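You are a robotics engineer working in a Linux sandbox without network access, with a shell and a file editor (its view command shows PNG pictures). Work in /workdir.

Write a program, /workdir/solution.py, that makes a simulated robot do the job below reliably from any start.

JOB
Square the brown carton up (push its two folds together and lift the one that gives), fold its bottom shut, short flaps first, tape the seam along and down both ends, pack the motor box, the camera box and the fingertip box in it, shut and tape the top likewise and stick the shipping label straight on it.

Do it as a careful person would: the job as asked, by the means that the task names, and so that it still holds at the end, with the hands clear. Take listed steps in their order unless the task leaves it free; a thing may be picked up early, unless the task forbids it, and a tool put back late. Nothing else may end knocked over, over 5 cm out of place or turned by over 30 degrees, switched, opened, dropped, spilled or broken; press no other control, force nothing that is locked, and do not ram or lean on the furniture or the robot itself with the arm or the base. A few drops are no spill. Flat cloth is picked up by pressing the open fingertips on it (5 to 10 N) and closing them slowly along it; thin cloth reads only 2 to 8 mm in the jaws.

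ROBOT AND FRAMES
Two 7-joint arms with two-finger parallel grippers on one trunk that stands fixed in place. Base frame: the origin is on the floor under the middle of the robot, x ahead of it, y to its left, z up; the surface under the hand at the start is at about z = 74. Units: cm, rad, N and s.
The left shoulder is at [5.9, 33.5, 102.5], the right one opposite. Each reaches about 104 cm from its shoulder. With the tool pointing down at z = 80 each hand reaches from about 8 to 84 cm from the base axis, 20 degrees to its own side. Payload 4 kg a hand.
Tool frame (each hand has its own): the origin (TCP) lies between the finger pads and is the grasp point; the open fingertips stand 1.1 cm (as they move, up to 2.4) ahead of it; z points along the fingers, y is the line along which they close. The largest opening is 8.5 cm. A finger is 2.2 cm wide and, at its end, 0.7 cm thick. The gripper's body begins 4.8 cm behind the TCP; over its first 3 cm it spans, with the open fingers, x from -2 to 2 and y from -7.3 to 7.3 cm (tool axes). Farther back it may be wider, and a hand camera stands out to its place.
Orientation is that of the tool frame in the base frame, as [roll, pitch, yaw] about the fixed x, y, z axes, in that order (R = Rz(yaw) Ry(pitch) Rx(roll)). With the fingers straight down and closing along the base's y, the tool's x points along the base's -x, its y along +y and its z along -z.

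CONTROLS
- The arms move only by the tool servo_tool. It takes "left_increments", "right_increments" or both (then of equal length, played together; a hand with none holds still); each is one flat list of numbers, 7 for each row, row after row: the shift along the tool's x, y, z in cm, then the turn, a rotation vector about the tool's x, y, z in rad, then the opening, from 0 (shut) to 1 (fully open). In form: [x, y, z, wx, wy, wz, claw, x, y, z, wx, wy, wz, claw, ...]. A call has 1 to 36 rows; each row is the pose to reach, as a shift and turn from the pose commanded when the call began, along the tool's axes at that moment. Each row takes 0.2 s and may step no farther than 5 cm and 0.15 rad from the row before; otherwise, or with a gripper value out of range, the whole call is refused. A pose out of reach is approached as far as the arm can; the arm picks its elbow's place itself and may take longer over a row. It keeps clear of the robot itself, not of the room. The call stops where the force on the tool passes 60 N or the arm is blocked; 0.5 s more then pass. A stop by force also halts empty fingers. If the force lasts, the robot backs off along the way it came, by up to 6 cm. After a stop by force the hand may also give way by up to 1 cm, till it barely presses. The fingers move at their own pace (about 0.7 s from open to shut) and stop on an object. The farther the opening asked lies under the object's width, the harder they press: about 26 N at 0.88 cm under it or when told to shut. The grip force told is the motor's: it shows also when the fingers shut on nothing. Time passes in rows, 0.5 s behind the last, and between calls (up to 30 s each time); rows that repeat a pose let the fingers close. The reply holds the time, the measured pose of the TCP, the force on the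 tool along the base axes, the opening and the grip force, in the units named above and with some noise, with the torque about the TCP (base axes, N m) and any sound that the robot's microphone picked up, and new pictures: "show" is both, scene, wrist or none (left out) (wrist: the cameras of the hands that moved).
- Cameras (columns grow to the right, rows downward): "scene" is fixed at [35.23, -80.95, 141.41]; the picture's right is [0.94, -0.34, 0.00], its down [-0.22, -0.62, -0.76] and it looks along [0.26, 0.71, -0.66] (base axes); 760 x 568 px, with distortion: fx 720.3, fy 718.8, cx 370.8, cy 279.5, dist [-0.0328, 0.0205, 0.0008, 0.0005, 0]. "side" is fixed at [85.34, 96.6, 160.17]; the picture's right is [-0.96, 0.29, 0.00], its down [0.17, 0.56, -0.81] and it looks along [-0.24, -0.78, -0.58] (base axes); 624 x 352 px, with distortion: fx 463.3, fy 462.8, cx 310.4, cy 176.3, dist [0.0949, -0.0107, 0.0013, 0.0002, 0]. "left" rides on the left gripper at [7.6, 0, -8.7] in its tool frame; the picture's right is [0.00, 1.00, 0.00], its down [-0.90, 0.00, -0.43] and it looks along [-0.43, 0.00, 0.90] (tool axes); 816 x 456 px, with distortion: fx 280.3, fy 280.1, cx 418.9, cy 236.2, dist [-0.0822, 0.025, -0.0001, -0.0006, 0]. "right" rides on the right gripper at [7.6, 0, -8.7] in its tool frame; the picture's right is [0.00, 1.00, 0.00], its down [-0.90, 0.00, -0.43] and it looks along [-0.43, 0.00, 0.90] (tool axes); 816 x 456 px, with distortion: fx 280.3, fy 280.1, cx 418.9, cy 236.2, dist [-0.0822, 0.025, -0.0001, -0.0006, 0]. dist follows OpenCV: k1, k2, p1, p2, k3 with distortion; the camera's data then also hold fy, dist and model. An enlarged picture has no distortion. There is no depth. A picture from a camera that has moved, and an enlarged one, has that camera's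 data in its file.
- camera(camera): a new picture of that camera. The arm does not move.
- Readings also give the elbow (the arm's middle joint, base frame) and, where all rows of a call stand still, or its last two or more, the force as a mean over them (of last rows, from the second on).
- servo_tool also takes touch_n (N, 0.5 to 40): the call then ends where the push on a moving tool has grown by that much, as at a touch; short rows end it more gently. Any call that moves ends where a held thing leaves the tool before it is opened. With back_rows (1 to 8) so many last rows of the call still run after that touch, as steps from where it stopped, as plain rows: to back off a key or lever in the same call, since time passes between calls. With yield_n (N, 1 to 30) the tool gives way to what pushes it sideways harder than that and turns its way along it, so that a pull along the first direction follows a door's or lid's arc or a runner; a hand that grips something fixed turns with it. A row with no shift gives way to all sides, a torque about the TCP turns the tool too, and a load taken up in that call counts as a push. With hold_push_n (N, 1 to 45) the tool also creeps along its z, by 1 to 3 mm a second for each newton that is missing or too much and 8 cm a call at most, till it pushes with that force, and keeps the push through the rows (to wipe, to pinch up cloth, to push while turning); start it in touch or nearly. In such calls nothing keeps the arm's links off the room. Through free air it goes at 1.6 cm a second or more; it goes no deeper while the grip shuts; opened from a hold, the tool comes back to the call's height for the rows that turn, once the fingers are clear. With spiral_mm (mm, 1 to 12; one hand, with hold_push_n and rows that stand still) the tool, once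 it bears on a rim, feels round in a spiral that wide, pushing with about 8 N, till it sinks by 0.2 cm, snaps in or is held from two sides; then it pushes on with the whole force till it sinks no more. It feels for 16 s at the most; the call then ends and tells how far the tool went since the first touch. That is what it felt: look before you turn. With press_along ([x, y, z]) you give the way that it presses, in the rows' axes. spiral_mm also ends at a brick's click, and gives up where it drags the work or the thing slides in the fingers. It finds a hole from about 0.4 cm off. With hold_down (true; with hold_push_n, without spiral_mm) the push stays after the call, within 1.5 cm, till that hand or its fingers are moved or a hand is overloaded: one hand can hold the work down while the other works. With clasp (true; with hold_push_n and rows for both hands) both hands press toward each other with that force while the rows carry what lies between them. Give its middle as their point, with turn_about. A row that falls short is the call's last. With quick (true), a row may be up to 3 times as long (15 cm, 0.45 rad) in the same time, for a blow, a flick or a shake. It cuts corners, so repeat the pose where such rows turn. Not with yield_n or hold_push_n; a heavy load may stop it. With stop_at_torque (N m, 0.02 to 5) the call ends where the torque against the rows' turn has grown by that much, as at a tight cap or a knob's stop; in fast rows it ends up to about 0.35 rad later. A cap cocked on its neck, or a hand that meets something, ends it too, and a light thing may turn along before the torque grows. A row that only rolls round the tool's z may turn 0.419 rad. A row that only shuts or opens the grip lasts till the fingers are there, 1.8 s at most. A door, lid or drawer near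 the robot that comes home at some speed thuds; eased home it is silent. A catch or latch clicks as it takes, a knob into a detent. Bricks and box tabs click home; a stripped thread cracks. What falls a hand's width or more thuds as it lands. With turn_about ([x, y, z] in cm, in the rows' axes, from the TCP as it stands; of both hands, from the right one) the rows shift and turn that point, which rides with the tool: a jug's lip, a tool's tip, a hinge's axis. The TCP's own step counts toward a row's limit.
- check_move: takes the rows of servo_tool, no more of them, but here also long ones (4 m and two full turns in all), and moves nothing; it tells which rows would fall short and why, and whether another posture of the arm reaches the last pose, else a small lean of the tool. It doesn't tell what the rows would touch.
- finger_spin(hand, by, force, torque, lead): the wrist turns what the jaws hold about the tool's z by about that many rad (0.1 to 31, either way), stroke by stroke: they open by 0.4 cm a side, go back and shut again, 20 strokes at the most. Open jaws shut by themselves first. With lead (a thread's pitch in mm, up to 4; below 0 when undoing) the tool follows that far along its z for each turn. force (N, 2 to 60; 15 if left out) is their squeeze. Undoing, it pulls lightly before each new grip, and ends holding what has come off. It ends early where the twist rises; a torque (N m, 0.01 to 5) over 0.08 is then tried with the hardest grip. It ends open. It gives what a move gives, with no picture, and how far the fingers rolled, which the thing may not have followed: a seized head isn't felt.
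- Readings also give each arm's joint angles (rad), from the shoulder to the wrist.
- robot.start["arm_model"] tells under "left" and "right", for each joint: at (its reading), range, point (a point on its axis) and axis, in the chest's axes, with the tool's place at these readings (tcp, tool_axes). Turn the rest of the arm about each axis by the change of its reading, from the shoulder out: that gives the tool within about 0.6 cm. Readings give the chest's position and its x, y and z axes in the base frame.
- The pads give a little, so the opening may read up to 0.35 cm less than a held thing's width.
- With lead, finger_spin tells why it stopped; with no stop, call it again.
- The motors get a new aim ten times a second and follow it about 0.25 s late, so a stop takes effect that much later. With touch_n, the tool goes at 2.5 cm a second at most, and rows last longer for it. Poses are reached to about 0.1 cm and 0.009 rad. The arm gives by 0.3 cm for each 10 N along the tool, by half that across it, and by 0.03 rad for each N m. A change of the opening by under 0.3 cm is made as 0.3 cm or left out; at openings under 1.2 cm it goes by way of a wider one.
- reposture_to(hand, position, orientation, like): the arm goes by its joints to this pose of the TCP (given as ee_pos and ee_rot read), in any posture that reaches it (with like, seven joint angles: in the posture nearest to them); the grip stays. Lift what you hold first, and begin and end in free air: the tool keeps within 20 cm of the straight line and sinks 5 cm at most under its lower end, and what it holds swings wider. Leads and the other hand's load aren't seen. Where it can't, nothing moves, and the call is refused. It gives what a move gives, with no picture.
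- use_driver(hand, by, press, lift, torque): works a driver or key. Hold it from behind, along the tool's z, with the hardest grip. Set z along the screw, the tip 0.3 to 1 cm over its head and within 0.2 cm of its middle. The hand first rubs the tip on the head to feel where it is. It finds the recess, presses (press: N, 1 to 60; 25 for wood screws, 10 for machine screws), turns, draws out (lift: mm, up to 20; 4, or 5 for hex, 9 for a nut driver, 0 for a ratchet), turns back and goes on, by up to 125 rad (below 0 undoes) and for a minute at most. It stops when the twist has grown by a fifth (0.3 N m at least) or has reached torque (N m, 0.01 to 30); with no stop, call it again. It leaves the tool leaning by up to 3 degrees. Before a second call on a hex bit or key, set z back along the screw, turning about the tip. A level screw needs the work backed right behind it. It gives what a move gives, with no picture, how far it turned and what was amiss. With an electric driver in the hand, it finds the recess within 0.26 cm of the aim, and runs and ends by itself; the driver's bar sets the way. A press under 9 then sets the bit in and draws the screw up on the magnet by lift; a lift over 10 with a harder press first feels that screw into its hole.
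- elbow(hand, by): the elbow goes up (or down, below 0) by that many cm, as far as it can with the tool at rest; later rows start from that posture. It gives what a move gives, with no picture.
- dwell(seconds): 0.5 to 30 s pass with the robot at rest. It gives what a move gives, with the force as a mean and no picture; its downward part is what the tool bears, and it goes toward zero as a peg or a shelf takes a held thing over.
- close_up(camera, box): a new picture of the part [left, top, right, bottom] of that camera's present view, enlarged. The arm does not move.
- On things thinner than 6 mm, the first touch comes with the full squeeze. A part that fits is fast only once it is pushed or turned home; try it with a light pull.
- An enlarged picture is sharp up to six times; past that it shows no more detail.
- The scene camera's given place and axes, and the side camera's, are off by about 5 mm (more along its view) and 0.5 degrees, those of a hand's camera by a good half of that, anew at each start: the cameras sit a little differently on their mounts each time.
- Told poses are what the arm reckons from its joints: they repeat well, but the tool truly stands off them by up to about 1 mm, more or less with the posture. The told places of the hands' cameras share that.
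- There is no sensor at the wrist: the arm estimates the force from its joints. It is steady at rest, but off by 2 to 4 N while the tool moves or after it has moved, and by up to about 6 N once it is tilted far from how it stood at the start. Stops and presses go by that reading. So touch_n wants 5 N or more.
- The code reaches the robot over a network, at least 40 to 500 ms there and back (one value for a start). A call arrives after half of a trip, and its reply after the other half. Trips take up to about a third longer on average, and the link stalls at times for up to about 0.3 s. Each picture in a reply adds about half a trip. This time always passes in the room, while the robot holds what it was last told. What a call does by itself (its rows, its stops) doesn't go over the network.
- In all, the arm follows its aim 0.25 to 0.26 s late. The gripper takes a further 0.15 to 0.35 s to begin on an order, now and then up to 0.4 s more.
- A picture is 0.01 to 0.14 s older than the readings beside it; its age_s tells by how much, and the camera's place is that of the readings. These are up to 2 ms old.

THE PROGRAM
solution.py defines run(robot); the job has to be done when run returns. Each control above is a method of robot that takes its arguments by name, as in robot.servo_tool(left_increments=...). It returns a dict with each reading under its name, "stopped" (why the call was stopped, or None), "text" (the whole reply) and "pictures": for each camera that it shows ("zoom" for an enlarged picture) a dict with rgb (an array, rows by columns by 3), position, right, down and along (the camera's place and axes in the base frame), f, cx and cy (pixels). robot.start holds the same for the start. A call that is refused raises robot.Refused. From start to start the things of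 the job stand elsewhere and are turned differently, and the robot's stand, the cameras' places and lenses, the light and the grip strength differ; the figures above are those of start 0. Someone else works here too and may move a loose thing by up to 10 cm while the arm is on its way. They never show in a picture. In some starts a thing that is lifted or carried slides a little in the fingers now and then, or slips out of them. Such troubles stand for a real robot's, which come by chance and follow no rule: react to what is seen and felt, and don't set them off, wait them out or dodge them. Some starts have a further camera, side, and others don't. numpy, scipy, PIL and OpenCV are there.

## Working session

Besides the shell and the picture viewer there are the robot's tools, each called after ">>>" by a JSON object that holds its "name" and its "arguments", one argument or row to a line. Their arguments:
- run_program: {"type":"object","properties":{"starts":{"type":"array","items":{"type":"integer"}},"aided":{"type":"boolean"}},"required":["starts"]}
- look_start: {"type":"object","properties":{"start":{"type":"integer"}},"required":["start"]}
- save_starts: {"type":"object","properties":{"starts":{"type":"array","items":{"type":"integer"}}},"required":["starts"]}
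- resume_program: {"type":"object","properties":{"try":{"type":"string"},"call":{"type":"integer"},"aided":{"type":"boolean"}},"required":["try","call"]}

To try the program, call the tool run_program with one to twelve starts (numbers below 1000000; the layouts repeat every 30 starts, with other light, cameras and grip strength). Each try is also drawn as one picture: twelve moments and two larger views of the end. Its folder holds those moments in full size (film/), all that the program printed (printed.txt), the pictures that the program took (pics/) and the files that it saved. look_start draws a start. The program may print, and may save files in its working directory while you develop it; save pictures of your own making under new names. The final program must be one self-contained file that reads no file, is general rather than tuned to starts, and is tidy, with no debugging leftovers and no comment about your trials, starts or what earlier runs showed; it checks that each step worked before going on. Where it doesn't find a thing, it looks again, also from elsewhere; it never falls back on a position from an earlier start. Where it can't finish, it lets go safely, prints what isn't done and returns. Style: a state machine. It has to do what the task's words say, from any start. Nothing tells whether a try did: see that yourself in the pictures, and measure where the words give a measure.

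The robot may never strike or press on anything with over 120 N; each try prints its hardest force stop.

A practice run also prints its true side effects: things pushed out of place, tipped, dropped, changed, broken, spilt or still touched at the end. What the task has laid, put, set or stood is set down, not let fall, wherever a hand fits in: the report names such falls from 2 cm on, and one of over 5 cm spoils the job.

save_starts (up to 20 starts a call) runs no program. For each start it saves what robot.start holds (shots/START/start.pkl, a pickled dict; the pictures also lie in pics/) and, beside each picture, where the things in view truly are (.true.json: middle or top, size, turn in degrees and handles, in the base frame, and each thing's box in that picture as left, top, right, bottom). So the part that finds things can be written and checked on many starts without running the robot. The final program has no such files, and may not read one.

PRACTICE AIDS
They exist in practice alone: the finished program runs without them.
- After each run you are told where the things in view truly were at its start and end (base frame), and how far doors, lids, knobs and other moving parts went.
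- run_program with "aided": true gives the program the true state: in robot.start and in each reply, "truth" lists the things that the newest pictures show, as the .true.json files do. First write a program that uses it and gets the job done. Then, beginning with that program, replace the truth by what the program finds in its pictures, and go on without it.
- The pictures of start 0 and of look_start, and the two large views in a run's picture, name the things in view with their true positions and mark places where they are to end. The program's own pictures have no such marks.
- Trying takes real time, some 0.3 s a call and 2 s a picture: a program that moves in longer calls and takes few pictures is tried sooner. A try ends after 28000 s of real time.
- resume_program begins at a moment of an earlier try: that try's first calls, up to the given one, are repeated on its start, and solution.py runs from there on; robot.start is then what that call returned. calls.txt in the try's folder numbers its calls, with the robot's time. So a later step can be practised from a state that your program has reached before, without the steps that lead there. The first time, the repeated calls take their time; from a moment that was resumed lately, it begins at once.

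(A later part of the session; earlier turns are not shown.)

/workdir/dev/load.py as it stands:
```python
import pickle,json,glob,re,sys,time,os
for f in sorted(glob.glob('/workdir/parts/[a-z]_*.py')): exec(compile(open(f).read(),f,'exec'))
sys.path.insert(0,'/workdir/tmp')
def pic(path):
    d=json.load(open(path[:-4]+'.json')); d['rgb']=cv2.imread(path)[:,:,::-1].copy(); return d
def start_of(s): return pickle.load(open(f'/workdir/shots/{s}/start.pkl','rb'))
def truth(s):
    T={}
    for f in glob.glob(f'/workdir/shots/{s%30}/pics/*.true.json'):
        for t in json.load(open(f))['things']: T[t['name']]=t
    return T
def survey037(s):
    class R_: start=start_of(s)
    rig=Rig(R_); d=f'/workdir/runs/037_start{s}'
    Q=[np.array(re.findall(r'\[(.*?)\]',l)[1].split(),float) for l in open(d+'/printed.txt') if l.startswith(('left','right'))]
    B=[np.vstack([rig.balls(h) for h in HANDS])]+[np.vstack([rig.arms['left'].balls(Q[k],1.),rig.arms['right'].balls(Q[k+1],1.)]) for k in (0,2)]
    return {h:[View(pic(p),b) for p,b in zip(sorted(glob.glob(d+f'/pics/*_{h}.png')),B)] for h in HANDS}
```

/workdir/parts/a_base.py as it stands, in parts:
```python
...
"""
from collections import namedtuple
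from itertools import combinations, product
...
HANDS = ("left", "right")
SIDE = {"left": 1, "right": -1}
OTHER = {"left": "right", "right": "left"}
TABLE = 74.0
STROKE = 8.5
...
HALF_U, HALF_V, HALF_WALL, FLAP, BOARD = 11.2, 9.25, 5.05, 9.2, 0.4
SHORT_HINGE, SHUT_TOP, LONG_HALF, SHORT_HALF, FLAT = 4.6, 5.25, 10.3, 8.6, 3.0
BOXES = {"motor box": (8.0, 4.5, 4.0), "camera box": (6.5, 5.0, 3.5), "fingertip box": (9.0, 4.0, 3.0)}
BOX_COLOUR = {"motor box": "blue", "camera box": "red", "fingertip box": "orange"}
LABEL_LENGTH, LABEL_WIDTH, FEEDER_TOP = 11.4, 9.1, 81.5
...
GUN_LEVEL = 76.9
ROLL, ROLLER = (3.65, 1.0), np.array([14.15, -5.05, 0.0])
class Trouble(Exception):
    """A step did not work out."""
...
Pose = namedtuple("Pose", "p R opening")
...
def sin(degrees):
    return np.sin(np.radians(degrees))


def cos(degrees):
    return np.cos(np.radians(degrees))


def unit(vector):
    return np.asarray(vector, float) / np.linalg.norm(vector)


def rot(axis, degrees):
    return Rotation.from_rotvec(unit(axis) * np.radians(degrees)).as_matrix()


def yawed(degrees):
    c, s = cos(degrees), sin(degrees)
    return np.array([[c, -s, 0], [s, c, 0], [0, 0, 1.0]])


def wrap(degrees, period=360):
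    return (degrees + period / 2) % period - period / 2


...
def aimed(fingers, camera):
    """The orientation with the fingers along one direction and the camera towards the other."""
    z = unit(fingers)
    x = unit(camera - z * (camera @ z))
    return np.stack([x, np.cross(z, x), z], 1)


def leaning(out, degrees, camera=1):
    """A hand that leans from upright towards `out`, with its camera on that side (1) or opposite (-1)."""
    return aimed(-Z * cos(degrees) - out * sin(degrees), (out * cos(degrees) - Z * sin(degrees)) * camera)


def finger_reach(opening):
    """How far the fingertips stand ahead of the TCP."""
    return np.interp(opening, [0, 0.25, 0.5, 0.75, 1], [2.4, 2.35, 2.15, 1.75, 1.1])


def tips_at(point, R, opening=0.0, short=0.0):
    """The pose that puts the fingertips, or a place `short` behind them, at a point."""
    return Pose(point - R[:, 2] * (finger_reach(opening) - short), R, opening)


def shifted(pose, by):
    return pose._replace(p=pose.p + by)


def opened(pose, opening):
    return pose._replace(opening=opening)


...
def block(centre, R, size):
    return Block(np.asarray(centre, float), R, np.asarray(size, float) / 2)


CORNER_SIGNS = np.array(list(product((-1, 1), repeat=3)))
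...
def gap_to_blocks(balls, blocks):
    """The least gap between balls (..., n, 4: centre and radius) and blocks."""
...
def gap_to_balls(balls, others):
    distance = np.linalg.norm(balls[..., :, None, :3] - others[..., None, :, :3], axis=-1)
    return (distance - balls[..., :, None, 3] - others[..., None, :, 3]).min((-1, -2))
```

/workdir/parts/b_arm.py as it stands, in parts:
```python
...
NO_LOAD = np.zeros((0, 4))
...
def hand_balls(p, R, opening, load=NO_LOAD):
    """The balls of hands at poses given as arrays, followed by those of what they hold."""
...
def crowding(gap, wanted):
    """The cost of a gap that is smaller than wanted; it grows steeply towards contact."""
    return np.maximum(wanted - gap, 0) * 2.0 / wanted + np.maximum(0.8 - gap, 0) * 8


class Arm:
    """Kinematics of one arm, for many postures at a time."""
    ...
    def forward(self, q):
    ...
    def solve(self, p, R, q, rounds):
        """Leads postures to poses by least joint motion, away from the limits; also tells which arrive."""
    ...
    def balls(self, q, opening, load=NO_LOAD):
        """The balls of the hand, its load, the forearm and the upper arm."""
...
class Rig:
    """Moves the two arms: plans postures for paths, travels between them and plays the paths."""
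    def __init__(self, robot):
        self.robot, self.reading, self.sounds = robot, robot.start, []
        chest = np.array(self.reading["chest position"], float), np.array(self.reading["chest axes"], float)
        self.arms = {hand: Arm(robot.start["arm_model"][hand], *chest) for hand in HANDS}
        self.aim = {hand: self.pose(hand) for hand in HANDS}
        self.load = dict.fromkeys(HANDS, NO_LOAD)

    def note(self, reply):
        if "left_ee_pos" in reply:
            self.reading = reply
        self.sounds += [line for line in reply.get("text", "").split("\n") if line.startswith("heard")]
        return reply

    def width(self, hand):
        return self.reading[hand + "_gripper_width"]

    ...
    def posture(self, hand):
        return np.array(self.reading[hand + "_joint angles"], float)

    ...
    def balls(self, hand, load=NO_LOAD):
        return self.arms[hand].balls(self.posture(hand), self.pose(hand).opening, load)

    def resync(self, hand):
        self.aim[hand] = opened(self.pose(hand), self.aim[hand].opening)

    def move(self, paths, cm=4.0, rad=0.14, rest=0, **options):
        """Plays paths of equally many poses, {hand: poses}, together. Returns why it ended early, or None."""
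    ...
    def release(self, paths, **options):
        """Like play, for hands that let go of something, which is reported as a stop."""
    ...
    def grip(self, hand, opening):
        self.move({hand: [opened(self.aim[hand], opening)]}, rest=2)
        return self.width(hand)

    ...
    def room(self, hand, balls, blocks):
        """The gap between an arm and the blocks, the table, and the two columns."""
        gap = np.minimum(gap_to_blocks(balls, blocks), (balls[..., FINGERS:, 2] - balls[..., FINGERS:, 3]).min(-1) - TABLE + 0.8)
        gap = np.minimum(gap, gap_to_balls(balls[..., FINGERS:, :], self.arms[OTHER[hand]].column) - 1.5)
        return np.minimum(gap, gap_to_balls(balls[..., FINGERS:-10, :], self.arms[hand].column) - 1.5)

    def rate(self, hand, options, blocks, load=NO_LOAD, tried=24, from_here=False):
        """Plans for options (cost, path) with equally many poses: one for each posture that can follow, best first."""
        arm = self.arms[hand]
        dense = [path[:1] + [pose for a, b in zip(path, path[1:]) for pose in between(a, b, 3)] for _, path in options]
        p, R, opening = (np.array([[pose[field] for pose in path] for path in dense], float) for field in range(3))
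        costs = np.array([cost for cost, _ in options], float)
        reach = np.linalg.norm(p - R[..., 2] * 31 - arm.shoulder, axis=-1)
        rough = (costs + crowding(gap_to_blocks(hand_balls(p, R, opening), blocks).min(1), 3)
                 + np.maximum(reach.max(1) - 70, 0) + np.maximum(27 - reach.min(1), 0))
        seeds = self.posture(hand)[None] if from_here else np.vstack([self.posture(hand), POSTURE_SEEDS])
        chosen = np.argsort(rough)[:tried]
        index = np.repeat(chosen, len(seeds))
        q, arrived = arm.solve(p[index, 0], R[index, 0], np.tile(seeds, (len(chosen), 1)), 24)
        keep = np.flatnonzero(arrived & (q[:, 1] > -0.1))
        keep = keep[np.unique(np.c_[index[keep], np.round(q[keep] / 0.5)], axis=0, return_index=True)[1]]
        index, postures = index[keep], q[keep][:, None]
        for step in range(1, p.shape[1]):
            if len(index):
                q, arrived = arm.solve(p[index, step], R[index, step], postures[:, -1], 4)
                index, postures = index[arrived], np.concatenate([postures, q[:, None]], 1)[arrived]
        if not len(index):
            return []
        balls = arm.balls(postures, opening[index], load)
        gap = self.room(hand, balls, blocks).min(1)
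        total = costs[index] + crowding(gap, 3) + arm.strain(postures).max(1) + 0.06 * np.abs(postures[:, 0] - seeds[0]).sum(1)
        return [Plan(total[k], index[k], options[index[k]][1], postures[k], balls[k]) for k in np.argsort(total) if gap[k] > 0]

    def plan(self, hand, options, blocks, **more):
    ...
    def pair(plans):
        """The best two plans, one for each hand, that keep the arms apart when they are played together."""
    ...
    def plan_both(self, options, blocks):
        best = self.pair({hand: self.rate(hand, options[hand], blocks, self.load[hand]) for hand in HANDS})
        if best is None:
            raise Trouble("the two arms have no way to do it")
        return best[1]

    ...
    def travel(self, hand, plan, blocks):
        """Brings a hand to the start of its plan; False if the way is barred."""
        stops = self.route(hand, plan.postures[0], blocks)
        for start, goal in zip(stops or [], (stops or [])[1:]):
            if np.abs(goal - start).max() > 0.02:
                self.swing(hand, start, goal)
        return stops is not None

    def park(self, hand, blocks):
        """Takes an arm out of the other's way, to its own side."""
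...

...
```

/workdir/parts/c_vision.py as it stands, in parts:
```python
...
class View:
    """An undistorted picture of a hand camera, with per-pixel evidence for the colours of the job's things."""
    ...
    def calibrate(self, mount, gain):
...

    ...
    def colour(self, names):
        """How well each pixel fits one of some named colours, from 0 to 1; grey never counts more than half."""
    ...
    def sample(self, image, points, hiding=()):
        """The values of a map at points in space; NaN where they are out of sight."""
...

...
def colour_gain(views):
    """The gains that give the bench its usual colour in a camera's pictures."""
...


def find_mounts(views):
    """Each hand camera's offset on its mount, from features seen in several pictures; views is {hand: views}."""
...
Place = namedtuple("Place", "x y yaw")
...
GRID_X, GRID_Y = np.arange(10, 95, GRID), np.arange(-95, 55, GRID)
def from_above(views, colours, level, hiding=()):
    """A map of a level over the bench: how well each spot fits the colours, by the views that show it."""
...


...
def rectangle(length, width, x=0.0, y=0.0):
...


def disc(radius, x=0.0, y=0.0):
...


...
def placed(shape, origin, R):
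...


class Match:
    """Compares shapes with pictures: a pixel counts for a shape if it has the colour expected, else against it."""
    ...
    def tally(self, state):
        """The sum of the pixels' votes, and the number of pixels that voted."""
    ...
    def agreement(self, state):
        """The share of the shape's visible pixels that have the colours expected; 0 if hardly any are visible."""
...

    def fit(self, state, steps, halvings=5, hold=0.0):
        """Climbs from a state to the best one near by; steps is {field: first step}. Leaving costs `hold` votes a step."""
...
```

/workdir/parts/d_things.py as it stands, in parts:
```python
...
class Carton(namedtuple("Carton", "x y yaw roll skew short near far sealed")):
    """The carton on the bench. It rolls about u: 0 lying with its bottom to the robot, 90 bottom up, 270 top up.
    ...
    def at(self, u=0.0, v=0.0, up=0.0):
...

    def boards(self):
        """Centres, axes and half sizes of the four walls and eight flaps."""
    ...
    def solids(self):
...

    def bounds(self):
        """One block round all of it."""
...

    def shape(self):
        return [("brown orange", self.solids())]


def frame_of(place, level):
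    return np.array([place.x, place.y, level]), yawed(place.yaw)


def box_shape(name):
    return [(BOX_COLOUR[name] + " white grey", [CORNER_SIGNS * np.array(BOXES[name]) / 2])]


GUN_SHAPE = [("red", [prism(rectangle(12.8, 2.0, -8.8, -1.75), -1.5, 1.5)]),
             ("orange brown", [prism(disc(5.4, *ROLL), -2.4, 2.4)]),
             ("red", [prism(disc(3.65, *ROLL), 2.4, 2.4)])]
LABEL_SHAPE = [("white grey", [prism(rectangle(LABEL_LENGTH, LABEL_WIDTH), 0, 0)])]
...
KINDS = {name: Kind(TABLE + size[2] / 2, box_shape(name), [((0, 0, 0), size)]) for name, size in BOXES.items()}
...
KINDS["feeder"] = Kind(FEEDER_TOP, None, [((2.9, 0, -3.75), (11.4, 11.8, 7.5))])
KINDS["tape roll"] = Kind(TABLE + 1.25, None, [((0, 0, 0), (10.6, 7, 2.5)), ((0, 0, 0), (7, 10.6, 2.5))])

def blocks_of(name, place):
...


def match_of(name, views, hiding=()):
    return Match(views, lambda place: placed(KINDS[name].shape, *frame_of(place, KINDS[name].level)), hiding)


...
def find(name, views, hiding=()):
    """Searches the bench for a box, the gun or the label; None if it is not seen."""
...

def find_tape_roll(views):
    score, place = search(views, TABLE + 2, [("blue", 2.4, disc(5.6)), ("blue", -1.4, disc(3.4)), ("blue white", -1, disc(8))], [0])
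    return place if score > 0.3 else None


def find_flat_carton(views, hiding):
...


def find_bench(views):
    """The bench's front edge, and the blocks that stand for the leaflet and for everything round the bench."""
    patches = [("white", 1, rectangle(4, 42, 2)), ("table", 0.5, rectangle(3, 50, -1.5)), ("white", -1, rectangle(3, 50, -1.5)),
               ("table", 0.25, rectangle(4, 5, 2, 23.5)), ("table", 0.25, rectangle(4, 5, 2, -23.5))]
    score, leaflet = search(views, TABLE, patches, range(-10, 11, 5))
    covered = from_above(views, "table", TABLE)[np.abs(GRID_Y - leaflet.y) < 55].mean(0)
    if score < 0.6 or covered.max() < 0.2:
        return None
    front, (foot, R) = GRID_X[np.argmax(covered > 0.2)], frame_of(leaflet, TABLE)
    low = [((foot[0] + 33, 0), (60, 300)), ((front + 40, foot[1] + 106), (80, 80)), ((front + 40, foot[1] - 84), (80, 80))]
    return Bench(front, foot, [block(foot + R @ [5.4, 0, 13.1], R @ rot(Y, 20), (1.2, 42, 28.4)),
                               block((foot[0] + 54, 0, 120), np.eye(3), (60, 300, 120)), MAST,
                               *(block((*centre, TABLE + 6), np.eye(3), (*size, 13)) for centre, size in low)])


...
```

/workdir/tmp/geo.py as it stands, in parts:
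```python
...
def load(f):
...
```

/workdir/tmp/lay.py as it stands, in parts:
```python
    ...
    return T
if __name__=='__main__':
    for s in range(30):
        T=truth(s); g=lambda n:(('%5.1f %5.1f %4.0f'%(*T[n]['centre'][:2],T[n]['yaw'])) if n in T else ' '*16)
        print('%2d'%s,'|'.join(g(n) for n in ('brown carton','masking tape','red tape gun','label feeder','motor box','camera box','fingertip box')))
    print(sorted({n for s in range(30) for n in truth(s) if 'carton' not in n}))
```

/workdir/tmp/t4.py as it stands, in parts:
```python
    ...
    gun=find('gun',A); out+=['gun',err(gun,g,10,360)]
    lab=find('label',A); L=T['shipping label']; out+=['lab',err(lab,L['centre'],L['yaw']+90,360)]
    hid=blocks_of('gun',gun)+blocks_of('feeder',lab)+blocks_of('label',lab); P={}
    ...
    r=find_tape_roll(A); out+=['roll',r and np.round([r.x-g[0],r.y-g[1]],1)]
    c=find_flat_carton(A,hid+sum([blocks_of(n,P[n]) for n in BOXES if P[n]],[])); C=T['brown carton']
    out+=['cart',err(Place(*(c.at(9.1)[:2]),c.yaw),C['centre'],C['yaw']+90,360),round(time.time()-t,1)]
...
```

View /workdir/tmp/a.png

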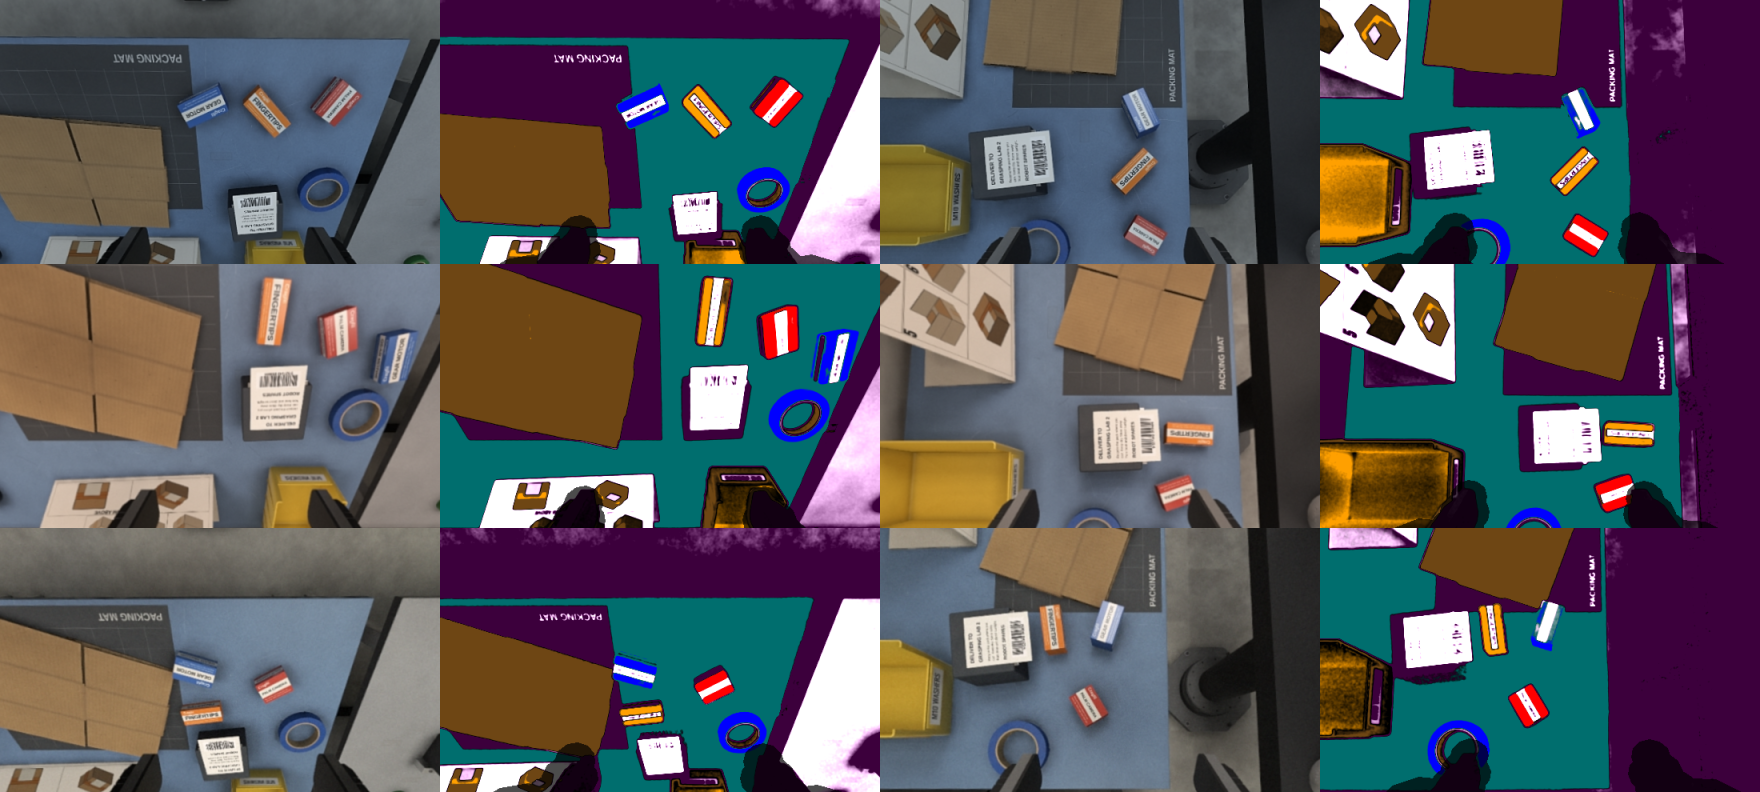

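```bash
cd /workdir && cat > tmp/t6.py <<'EOF'
exec(open('/workdir/dev/load.py').read())
for s in range(30):
    T=truth(s); print(s,T['leaflet']['centre'] if 'leaflet' in T else None,T['leaflet']['yaw'] if 'leaflet' in T else '',end=' | ')
print()
_s=search
def search(*a,**k):
    r=_s(*a,**k); print('   score %.2f'%r[0],np.round(r[1],1),end=''); return r
_a=Match.agreement
def ag(self,st):
    r=_a(self,st); print(' agree %.2f'%r,[round(_a(Match([v],self.shape_of),st),2) for v in self.views]); return r
Match.agreement=ag
for s in (0,4,7,23):
    V=survey037(s);m=find_mounts(V);T=truth(s)
    for h in HANDS:
        for v in V[h]: v.calibrate(m[h],colour_gain(V[h]))
    A=V['left']+V['right']; print(s); find_bench(A); print()
    for n in BOXES: print(n,T[n]['centre'],end=''); find(n,A)
EOF
python3 tmp/t6.py
```

```text
0 None  | 1 [69.9, -33.0, 87.3] -90.0 | 2 None  | 3 None  | 4 None  | 5 None  | 6 None  | 7 None  | 8 None  | 9 None  | 10 None  | 11 None  | 12 None  | 13 None  | 14 None  | 15 None  | 16 None  | 17 None  | 18 [77.8, -19.0, 87.3] -100.0 | 19 None  | 20 None  | 21 None  | 22 [79.9, -24.9, 87.3] -95.0 | 23 None  | 24 None  | 25 None  | 26 None  | 27 None  | 28 None  | 29 None  | 
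0
   score 1.13 [ 80.5 -20.    0. ]
motor box [43.8, 5.2, 76.0]   score 1.05 [ 44.    5.5 110. ] agree 0.84 [0.77, 0.84, 0.67, 0.91, 0.87, 0.0]
camera box [43.2, 29.3, 75.7]   score 1.32 [ 43.5  29.5 150. ] agree 0.92 [0.94, 0.88, 0.95, 0.0, 0.0, 0.0]
fingertip box [45.1, 17.0, 75.5]   score 1.08 [45. 17. 40.] agree 0.74 [0.85, 0.8, 0.81, 0.67, 0.7, 0.0]
4
   score 1.41 [ 71.  -16.5   5. ]
motor box [41.4, 39.0, 76.0]   score 1.24 [41.  38.5 10. ] agree 0.69 [0.65, 0.76, 0.66, 0.71, 0.0, 0.0]
camera box [37.5, 28.1, 75.7]   score 1.37 [37.5 28.  20. ] agree 0.91 [0.97, 0.89, 0.91, 0.86, 0.0, 0.0]
fingertip box [34.8, 16.7, 75.5]   score 1.33 [34.5 16.5  0. ] agree 0.71 [0.76, 0.69, 0.75, 0.69, 0.62, 0.0]
7
   score 1.33 [ 80.  -37.5   0. ]
motor box [51.1, 2.2, 76.0]   score 1.21 [51.  2. 70.] agree 0.72 [0.67, 0.73, 0.61, 0.76, 0.83, 0.0]
camera box [54.7, 18.5, 75.7]   score 1.20 [ 54.5  18.5 120. ] agree 0.84 [0.88, 0.88, 0.95, 0.78, 0.77, 0.0]
fingertip box [62.1, 2.8, 75.5]   score 1.02 [62.  3. 90.] agree 0.67 [0.69, 0.65, 0.75, 0.59, 0.62, 0.0]
23
   score 1.40 [ 83. -36.   0.]
motor box [48.2, -2.7, 76.0]   score 1.15 [ 48.   -2.5 110. ] agree 0.73 [0.85, 0.79, 0.57, 0.72, 0.74, 0.0]
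camera box [46.5, 7.4, 75.7]   score 1.34 [46.  7. 20.] agree 0.82 [0.93, 0.91, 0.89, 0.7, 0.82, 0.0]
fingertip box [58.0, -3.4, 75.5]   score 1.08 [58.  -3.5 50. ] agree 0.71 [0.66, 0.63, 0.69, 0.78, 0.77, 0.0]
```

```bash
cd /workdir && python3 - <<'EOF'
s=open('/workdir/parts/d_things.py').read()
s=s.replace('''    return [(BOX_COLOUR[name] + " white grey", [CORNER_SIGNS * np.array(BOXES[name]) / 2])]''','''    colours = BOX_COLOUR[name].replace("orange", "orange brown") + " white grey"
    return [(colours, [CORNER_SIGNS * np.array(BOXES[name]) / 2])]''')
old=s[s.index('def match_of('):s.index('def find_tape_roll')]
new='''def spot(name, views, hiding=(), raised=0.0):
    """Searches the bench for a box, the gun or the label, raised above its usual level; None if it is not seen."""
    if name == "gun":
        level, yaws = GUN_LEVEL + 2, range(0, 360, 10)
        patches = [("red", 0.5, disc(3.4, *ROLL)), ("orange brown", 0.6, disc(5.4, *ROLL)), ("red", 0.4, rectangle(12, 2, -8.8, -1.75)),
                   ("red white", -0.3, disc(8, *ROLL))]
    elif name == "label":
        level, yaws = FEEDER_TOP, range(-85, 90, 5)
        patches = [("white", 2.6, rectangle(LABEL_LENGTH, LABEL_WIDTH)), ("white", -2.6, rectangle(LABEL_LENGTH + 5, LABEL_WIDTH + 5))]
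    else:
        (length, width, height), colour = BOXES[name], BOX_COLOUR[name]
        level, yaws = TABLE + height, range(0, 180, 10)
        patches = [(colour, 2, rectangle(length, width)), (colour + " white", 1, rectangle(length, width)),
                   ("white", 1, rectangle(length, 0.35 * width)), (colour + " white", -2.5, rectangle(length + 3, width + 3)),
                   (colour, -1, rectangle(length, 0.35 * width))]
    score, place = search(views, level + raised, patches, yaws, hiding)
    return place if score > 0.5 else None


def find(name, views, hiding=(), raised=0.0):
    """Like spot, with the thing's outline then fitted to the pictures."""
    kind, place = KINDS[name], spot(name, views, hiding, raised)
    if place is None:
        return None
    match = Match(views, lambda at: placed(kind.shape, *frame_of(at, kind.level + raised)), hiding)
    place = match.fit(place, {"x": 0.8, "y": 0.8, "yaw": 6}, 4)
    return place if match.agreement(place) > 0.58 else None


'''
s=s.replace(old,new).replace('range(-10, 11, 5))','range(-21, 22, 3))')
s=s.replace('''    covered = from_above(views, "table", TABLE)[np.abs(GRID_Y - leaflet.y) < 55].mean(0)
    if score < 0.6 or covered.max() < 0.2:
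        return None
    front, (foot, R) = GRID_X[np.argmax(covered > 0.2)], frame_of(leaflet, TABLE)''','''    covered = from_above(views, "table", TABLE)[np.abs(GRID_Y - leaflet.y) < 55].mean(0) > 0.15
    if score < 0.6 or not covered.any():
        return None
    front, (foot, R) = GRID_X[covered.argmax()], frame_of(leaflet, TABLE)''')
s=s.replace('''    def shape(self):
        return [("brown orange", self.solids())]
''','''    def shape(self):
        return [("brown orange", self.solids())]

    def gaps(self, places, blocks):
        """The least gap to the blocks, and the x nearest to the robot, were it to stand at places (n, 3)."""
        centres, axes, halves = self._replace(x=0, y=0, yaw=0).boards()
        mesh = np.array(list(product((-1, 0, 1), np.linspace(-1, 1, 8), (0,))))
        points = (centres[:, None] + (mesh * halves[:, None]) @ axes.transpose(0, 2, 1)).reshape(-1, 3)
        points = np.array([points @ yawed(yaw).T + [x, y, 0] for x, y, yaw in places])
        return gap_to_blocks(np.concatenate([points, np.full(points.shape[:2] + (1,), 0.4)], 2), blocks), points[..., 0].min(1)
''')
open('/workdir/parts/d_things.py','w').write(s)

s=open('/workdir/parts/b_arm.py').read()
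s=s.replace('def rate(self, hand, options, blocks, load=NO_LOAD, tried=24, from_here=False):','def rate(self, hand, options, blocks, load=NO_LOAD, beside=None, tried=24, from_here=False):')
s=s.replace('''        """Plans for options (cost, path) with equally many poses: one for each posture that can follow, best first."""''','''        """Plans for options (cost, path) with equally many poses: one for each posture that can follow, best first.

        beside holds balls that the other arm takes up meanwhile.
        """''')
s=s.replace('''        gap = self.room(hand, balls, blocks).min(1)
        total''','''        gap = self.room(hand, balls, blocks).min(1)
        if beside is not None:
            gap = np.minimum(gap, np.min([gap_to_balls(balls[:, step], beside) for step in range(0, balls.shape[1], 3)], 0) - 0.3)
        total''')
open('/workdir/parts/b_arm.py','w').write(s)
EOF
cat > parts/e_paths.py <<'EOF'


# ------------------------------------------------------------------------------------------------- paths

CAMERA = np.array([7.6, 0, -8.7])
Grip = namedtuple("Grip", "along high lean")
GUN_GRIP = Grip(-5.8, 0.5, 45.0)
GUN_BALLS = np.array([(ROLL[0] + 2.7 * cos(a), ROLL[1] + 2.7 * sin(a), 0, 2.9) for a in range(0, 360, 60)]
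                     + [(*ROLLER[:2], z, 1.4) for z in (-1.4, 1.4)] + [(11, -2.5, 0, 2.6)] + [(x, -1.75, 0, 1.6) for x in (-14, -11)])
# The roller's way, for a shut carton: along u, above the top, and the gun's slope. It is pressed in by about 1 cm.
TAPE_START = [(-18, 5, 80), (-14, -7, 86), (-11.4, -7, 86), (-11.4, -1, 82), (-11.4, 0, 80), (-11.1, 0.5, 78), (-10.5, 0.8, 75), (-3, 0.8, 62)]
TAPE_END = [(10, 0.8, 42), (11.6, 0.9, 42), (12.6, 0.7, 42), (12.7, -0.2, 42), (11.8, -1, 42), (11.8, -7, 42)]
TAPE_CUT = [(12, -7, 47), (12, -7, 66), (15, -7, 66), (16, 8, 66)]
# Where each box goes: along u, and the choices along v.
SLOTS = {"motor box": (3.3, (4.0,)), "camera box": (3.3, (-4.3,)), "fingertip box": (-3.3, (-2.0, 0.0, 2.0))}
CARTON_FLOOR = 0.8


def above(pose, height):
    return shifted(pose, Z * height)


def edge_at(point, R, towards, opening=0.0, short=0.0):
    """Like tips_at, for that edge of the fingertips which faces a direction."""
    return shifted(tips_at(point, R, opening, short), -R[:, 0] * 1.1 * np.sign(R[:, 0] @ towards))


def sights(target, azimuth, elevation, distance, rolls=(0, 90, 180, 270)):
    """Options for a hand whose camera looks at a point from about that direction."""
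    options = []
    for aside, higher, roll in product((-25, 0, 25), (-10, 0, 12), rolls):
        out, up = yawed(azimuth + aside) @ X, elevation + higher
        back = out * cos(up) + Z * sin(up)
        R = aimed(-back, Z * cos(up) - out * sin(up)) @ rot(Z, roll) @ rot(Y, 12)
        options.append((abs(aside) / 40 + abs(higher) / 25, [Pose(target + back * distance - R @ CAMERA, R, 0.5)]))
    return options


def drag_options(hand, shoulder, start, goal):
    """A fingertip presses on the flat carton and goes along with it."""
    options = []
    for (u, v), lean, roll in product(((13, 0), (13, -7), (8, -7)), (5, 22, 40), (0, 90, 180, 270)):
        points = [carton.at(SIDE[hand] * u, v) * [1, 1, 0] + Z * (TABLE + 0.55) for carton in (start, goal)]
        R = leaning(unit((shoulder - points[0]) * [1, 1, 0]), lean) @ rot(Z, roll)
        first, last = (above(tips_at(point, yawed(turn) @ R), 1.1 * abs(R[2, 0]) + 0.7 * abs(R[2, 1]))
                       for point, turn in zip(points, (0, goal.yaw - start.yaw)))
        options.append((lean / 30 + (13 - u - v) / 12, [above(first, 12), above(first, 1.5), first, last, above(last, 12)]))
    return options


def right_fold(carton, skew, press, lower=0.0):
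    """The right fingertip behind the upper right corner of the lying carton, with the walls at that angle."""
    hinge, push = carton.at(9.1 * cos(carton.skew) - 11) * [1, 1, 0], 0.45 * skew
    point = hinge + carton.u * (press * cos(push) - 18.2 * cos(skew)) + Z * (TABLE + 0.65 + 18.2 * sin(skew) - 0.6 * press * sin(push) - lower)
    return edge_at(point, leaning(carton.u, np.interp(skew, [2, 90], [6, 35]), -1), carton.u, short=1.0)


def opening_options(carton, shift):
    """The left fingertip stops the left fold while the right one pushes the right fold in and lifts it."""
    u, fold = carton.u, carton.at(20.1) * [1, 1, 0] + Z * (TABLE + 0.2)
    stages = [(2, 0), (3, 1.4), (6, 1.4), (15, 1.3), (30, 0.7), (45, 0.5), (60, 0.5), (75, 0.5), (92, 0.5), (70, 0.3), (50, 0.3), (30, -0.5), (18, -1.5)]
    slides = [-u * shift * share for share in (0, 0, 0, 0, 0, 0.3, 0.7, 1, 1, 1, 1, 1, 1)]

    def left_fold(press, lean, camera):
        return edge_at(fold - u * press + Z * 2.2 * (sin(lean) - sin(6)), leaning(u, lean, camera), -u)

    outside = edge_at(carton.at(-21.6) * [1, 1, 0] + Z * (TABLE + 0.3), leaning(u, 6, -1), u)
    right = [above(outside, 14), above(outside, 1.8), outside] + [shifted(right_fold(carton, *stage), slide) for stage, slide in zip(stages, slides)]
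    options = {"left": [], "right": [(0, right + [above(right[-1], 14)])]}
    for camera, most in ((1, 30), (-1, 45)):
        outside = left_fold(-1.5, 6, camera)
        left = [above(outside, 14), above(outside, 1.8), outside] + [
            shifted(left_fold(press, np.interp(skew, [15, 60], [6, most]), camera), slide) for (skew, press), slide in zip(stages, slides)]
        options["left"].append((0, left + [above(left[-1], 14)]))
    return options


def overbend_options(carton):
    """The left fingertip pins the lowest bottom flap while the right one folds the walls far past square."""
    skews = [*np.linspace(carton.skew, 135, 8), 110, 80]
    clear = right_fold(carton, carton.skew - 3, -3, 0.5)
    right = [above(clear, 10), clear, clear] + [right_fold(carton, skew, 0.1 if k < 8 else -0.5, 0.5) for k, skew in enumerate(skews)]
    options = {"left": [], "right": [(0, right + [above(right[-1], 10)] * 2)]}
    for u, turn, pitch in product((-2, 1), (20, 0, 35, -15), (46, 51)):
        out = yawed(-turn) @ -carton.v
        point = carton.at(9.1 * cos(carton.skew) + u, -13.3) * [1, 1, 0] + Z * (TABLE + 0.5)
        pin = tips_at(point, leaning(out, 90 - pitch))
        ready = shifted(pin, out * 2.5 + Z * 2.5)
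        away = shifted(pin, out * 7 + Z * 14)
        options["left"].append((abs(turn - 20) / 40 + (u + 2) / 6, [away, ready] + [pin] * 11 + [ready, away]))
    return options


def carry_options(hand, start, goal):
    """Two fingertips on each end wall lift the carton, roll it and set it down."""
    roll, options = goal.roll - start.roll, []
    stages = [start._replace(**{field: getattr(start, field) + (getattr(goal, field) - getattr(start, field)) * share
                                for field in ("x", "y", "yaw", "roll")}) for share in np.linspace(0, 1, 7)]
    frames = [(carton.centre, yawed(carton.yaw), carton.roll - start.roll) for carton in stages]
    for lean, (splay, camera) in product((-70, -55, -40, -25), ((35, 1), (45, 1), (56, 1), (50, -1), (60, -1))):
        def clasp(stage, half, lift):
            centre, R, rolled = frames[stage]
            out, back = R[:, 1] * SIDE[hand], R @ rot(Y, lean + rolled + (max(-roll, 0) if roll else 45)) @ Z
            tool = aimed(-back * cos(splay) - out * sin(splay), out * camera)
            return edge_at(centre + out * half + Z * lift, tool, -out, 0.5)

        options.append((0, [clasp(0, 14.5, 13), clasp(0, 14, 0), clasp(0, 10.7, 0), *(clasp(stage, 10.7, 2) for stage in range(7)),
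                            clasp(6, 10.7, 0.7), clasp(6, 10.7, -0.2), clasp(6, 14, 0), clasp(6, 14.5, 13)]))
    return options


def on_flap(hinge, out, angle, radius, R, short):
    """A fingertip on the outside of a flap that stands at that angle from upright."""
    return tips_at(hinge + (Z * cos(angle) - out * sin(angle)) * radius + (out * cos(angle) + Z * sin(angle)) * 1.35, R, short=short)


def short_flap_options(hand, carton, angle):
    """A fingertip folds a short flap that far in, so that its crease takes a set."""
    out, options = carton.u * SIDE[hand], []
    hinge, angles = carton.at(up=5.3) + out * 11, [-20, *np.linspace(0, angle, 9), *np.linspace(angle, 50, 5)[1:]]
    for tilt in (0, 10):
        path = [on_flap(hinge, out, a, 6.5, rot(carton.u, -tilt) @ leaning(out, np.interp(a, [0, 90, 120, 140], [45, 20, 15, 0])), 0.8) for a in angles]
        options.append((tilt / 10, [above(path[0], 10), *path, above(path[-1], 12)]))
    return options


def long_flap_options(hand, carton, u, angle, cameras=(1,)):
    """A fingertip folds a long flap down and lets it rise again: the left hand the near one, the right hand the far one."""
    out, options = -carton.v * SIDE[hand], []
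    hinge = carton.at(u * SIDE[hand], up=5.1) + out * 9.2
    angles = [-20, 0, 15, 30, 50, 70, angle, 70, 35]
    for lean, tilt, camera in product((0, 12, -12), (14, 26), cameras):
        R = rot(carton.v, -tilt * SIDE[hand]) @ leaning(out, lean + (30 if hand == "left" else 0), camera)
        path = [on_flap(hinge, out, a, np.interp(a, [-20, 0, 15, 30, 90], [7.6, 7.8, 7.3, 6.8, 5.5]), R, 1.0) for a in angles]
        options.append((abs(lean) / 20 + tilt / 25, [above(path[0], 9), *path, above(path[-1], 9)]))
    return options


def short_flap_hold(carton):
    """The open right hand presses both short flaps down, on the far half of the opening."""
    down = tips_at(carton.at(v=4, up=SHORT_HINGE + 0.55), aimed(-Z, -carton.v), 1.0)
    return [above(down, 13), above(down, 4), down]


def seam_hold_options(carton):
    """The open left hand presses both long flaps down, near the left end."""
    options = []
    for lean, camera in product((35, 45, 25), (-1, 1)):
        down = tips_at(carton.at(7, up=SHUT_TOP - 0.55), leaning(carton.u, lean, camera), 1.0)
        options.append((abs(lean - 35) / 10 + (camera + 1) / 2, [above(down, 13), above(down, 2.5), down]))
    return options


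def side_hold_options(carton):
    """A left fingertip presses on the far flap, clear of the gun's way."""
    options = []
    for u, turn, lean, roll in product((5, 1), (15, 30, 50, 70), (35, 50, 62), (0, 180)):
        R = leaning(yawed(-turn) @ carton.u, lean, -1) @ rot(Z, roll)
        down = above(tips_at(carton.at(u, 7.2, SHUT_TOP), R), 1.1 * sin(lean) - 0.85)
        options.append((abs(lean - 50) / 25, [above(down, 7), above(down, 0.8), down]))
    return options


def hand_on_gun(grip):
    """The right hand's place and orientation in the gun's own axes."""
    return np.array([grip.along, -1.75, grip.high]), leaning(-X, grip.lean, -1)


def holding_gun(origin, axes, grip, opening=0.0):
    p, R = hand_on_gun(grip)
    return Pose(origin + axes @ p, axes @ R, opening)


def gun_load(grip):
    p, R = hand_on_gun(grip)
    return np.c_[(GUN_BALLS[:, :3] - p) @ R, GUN_BALLS[:, 3]]


def taping(carton, way, grip):
    path = []
    for u, up, slope in way:
        x, y = -carton.u * cos(slope) - Z * sin(slope), Z * cos(slope) - carton.u * sin(slope)
        axes = np.stack([x, y, np.cross(x, y)], 1)
        path.append(holding_gun(carton.at(u, up=SHUT_TOP + up) - axes @ ROLLER, axes, grip))
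    return path


def holding_box(name, place, lean, offset, margin, raised=0.0):
    """A hand round a box, its camera along the box's x and leaning that way, `margin` wider open than the box."""
    _, width, height = BOXES[name]
    origin, R = frame_of(place, TABLE + raised + height - 0.3)
    return Pose(origin + R[:, 0] * offset, leaning(R[:, 0], lean), (width + margin) / STROKE)


def box_load(name, lean, offset):
    length, width, height = BOXES[name]
    centres = [(x - offset, 0, 0.3 - height / 2) for x in np.array([-1, 0, 1]) * (length / 2 - 1.5)]
    return np.c_[np.array(centres) @ leaning(X, lean), np.full(3, width / 2 + 0.5)]


def holding_label(edge, way, back, up, pitch, turn, camera, opening):
    """A hand whose flat jaws hold the label's near strip; the tips are `back` before and `up` above a point."""
    fingers = way * cos(pitch) - Z * sin(pitch)
    R = aimed(fingers, np.cross(Z, way) * camera) @ rot(Y, turn * camera)
    return Pose(edge - way * back + Z * up - R[:, 2] * finger_reach(0), R, opening)


def label_taking(place, turn, camera):
    origin, R = frame_of(place, FEEDER_TOP + 0.15)
    return [holding_label(origin - R[:, 0] * (LABEL_LENGTH / 2 - 1.5), R[:, 0], back, up, pitch, turn, camera, opening)
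            for back, up, pitch, opening in ((5, 9, 15, 0.3), (4, 1, 15, 0.3), (0, 0, 15, 0.3), (-0.3, 2, 25, 0), (1, 5, 25, 0), (6, 9, 25, 0), (7, 15, 25, 0))]


def label_laying(middle, way, turn, camera):
    return [holding_label(middle + way * LABEL_LENGTH / 2, way, back, up, pitch, turn, camera, opening)
            for back, up, pitch, opening in ((7.5, 14, 25, 0), (7.5, 6.7, 25, 0), (8.6, 4.5, 25, 0), (9.3, 2.8, 25, 0), (9.6, 1.8, 28, 0),
                                             (14, 2.2, 28, 0.25), (16, 12, 28, 0.25))]


def press_options(points, out):
    """A fingertip presses on some points in turn."""
    options = []
    for turn, lean, camera in product((0, 40, -40), (25, 12), (1, -1)):
        R = leaning(yawed(turn) @ out, lean, camera)
        downs = [above(tips_at(point, R), 1.1 * sin(lean) - 0.6) for point in points]
        path = [pose for down in downs for pose in (above(down, 1.8), down, above(down, 1.8))]
        options.append((abs(turn) / 80, [above(path[0], 9), *path, above(path[-1], 9)]))
    return options
EOF
cat > parts/f_job.py <<'EOF'


# --------------------------------------------------------------------------------------------------- job

# Where both arms reach all round the carton with ease.
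HANDY = np.array([48.0, -19.0])
STEPS = ["square the carton", "fold the bottom shut", "tape the bottom", *(f"pack the {name}" for name in BOXES),
         "shut the top", "tape the top", "stick the label on"]


def moved(first, second, period=360):
    """Whether two places differ by more than looking twice would explain."""
    return np.hypot(first.x - second.x, first.y - second.y) > 1.2 or abs(wrap(first.yaw - second.yaw, period)) > 8


class Job:
    """The state machine. Each state looks first, acts, and returns the next state; on Trouble it is tried again."""

    def __init__(self, robot):
        self.rig = Rig(robot)
        self.mounts, self.gains = dict.fromkeys(HANDS, np.zeros(6)), dict.fromkeys(HANDS, np.ones(3))
        self.bench, self.carton, self.places, self.packed = None, None, {}, {}
        self.held, self.grip = {}, None
        self.visits, self.troubles, self.done = Counter(), Counter(), []

    def run(self, state="survey"):
        while state:
            try:
                self.visits[state] += 1
                if self.visits[state] > 16:
                    break
                state = getattr(self, state)()
            except (Trouble, self.rig.robot.Refused) as trouble:
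                print(f"{state}: {trouble}")
                key = state, len(self.done)
                self.troubles[key] += 1
                self.back_off()
                if self.troubles[key] > 3:
                    break
        self.let_go()
        missing = [step for step in STEPS if step not in self.done]
        print("Not done: " + ", ".join(missing) + "." if missing else "The carton is packed, taped and labelled.")

    def finished(self, step):
        if step not in self.done:
            self.done.append(step)

    # Keeping clear

    def things(self, *but):
        return [solid for name, place in self.places.items() if name not in but and name not in self.held.values()
                for solid in blocks_of(name, place)]

    def around(self, *but):
        """The blocks of everything but the carton and the things named."""
        return self.bench.blocks + self.things(*but)

    def everything(self, *but):
        return self.around(*but) + [self.carton.bounds()]

    def back_off(self):
        """Draws the hands back and up from wherever they were interrupted."""
        for hand in HANDS:
            self.rig.resync(hand)
            pose = self.rig.aim[hand]
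            if pose.p[2] < 108:
                back = shifted(pose, -pose.R[:, 2] * 2)
                for _ in range(2):
                    if not self.rig.move({hand: [back, above(back, min(16, 109 - pose.p[2]))]}, cm=2):
                        break

    def let_go(self):
        """Puts down what is still held and takes both hands away from the work."""
        try:
            if self.held.get("right") == "gun":
                self.return_gun()
            for hand in HANDS if self.carton else ():
                self.rig.park(hand, self.everything())
        except (Trouble, self.rig.robot.Refused) as trouble:
            print(f"clearing away: {trouble}")

    # Looking

    def snap(self, hand, load_hidden=True):
        picture = self.rig.note(self.rig.robot.camera(camera=hand))["pictures"][hand]
        view = View(picture, np.vstack([self.rig.balls(each, self.rig.load[each] if load_hidden else NO_LOAD) for each in HANDS]))
        view.calibrate(self.mounts[hand], self.gains[hand])
        return view

    def look(self, options, blocks=None):
        """Pictures from the best of the options given for one hand or both."""
        blocks = blocks or self.everything()
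        if len(options) == 2:
            plans = self.rig.plan_both(options, blocks)
        else:
            plans = {hand: self.rig.plan(hand, choices, blocks, load=self.rig.load[hand]) for hand, choices in options.items()}
        self.rig.begin(plans, blocks, settle=False)
        return [self.snap(hand) for hand in options]

    def watch(self, *guesses, **steps):
        """Looks at the carton from both sides and measures its place and the angles named in `steps`."""
        for azimuth, elevation, distance in ((105, 52, 42), (135, 62, 48)):
            views = self.look({hand: sights(self.carton.centre, self.carton.yaw + SIDE[hand] * azimuth, elevation, distance)
                               for hand in HANDS if hand not in self.held})
            match = Match(views, Carton.shape, self.things())
            fits = [match.fit(guess, {"x": 3, "y": 3, "yaw": 8, **steps}, 6) for guess in guesses or [self.carton]]
            carton = max(fits, key=lambda fit: match.tally(fit)[0])
            if match.agreement(carton) > 0.88:
                self.carton = carton
                return views
        raise Trouble("the carton is not seen as it should be")

    def confirm(self, *hands):
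        """A last look from where the hands stand ready: the carton must still be where it was measured."""
        match = Match([self.snap(hand) for hand in hands or HANDS], Carton.shape, self.things())
        carton = match.fit(self.carton, {"x": 2, "y": 2, "yaw": 6}, 3, hold=600)
        if moved(carton, self.carton):
            self.carton = carton
            raise Trouble("the carton has been moved")

    def look_for(self, name):
        """Finds a thing anew: from above its last place, then from farther off and other sides."""
        last = self.places[name]
        hand = "left" if last.y > self.carton.y else "right"
        for azimuth, elevation, distance in ((160, 74, 32), (100, 65, 44), (200, 60, 44)):
            views = self.look({hand: sights(np.array([last.x, last.y, KINDS[name].level]), SIDE[hand] * azimuth, elevation, distance)})
            if self.see(name, views):
                return self.places[name]
        raise Trouble(f"the {name} is not seen")

    def see(self, name, views):
        """Updates a thing's place from pictures; False if they do not show it."""
        hiding = [] if name in ("gun", "label") else [solid for other in ("gun", "label") if other in self.places
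                                                      for solid in blocks_of(other, self.places[other])]
        place = find(name, views, hiding)
        if place:
            self.places[name] = place
            if name == "label":
                self.places["feeder"] = place
        return place is not None

    def look_round(self):
        """Brings the places of the loose things up to date; those not seen keep their last place."""
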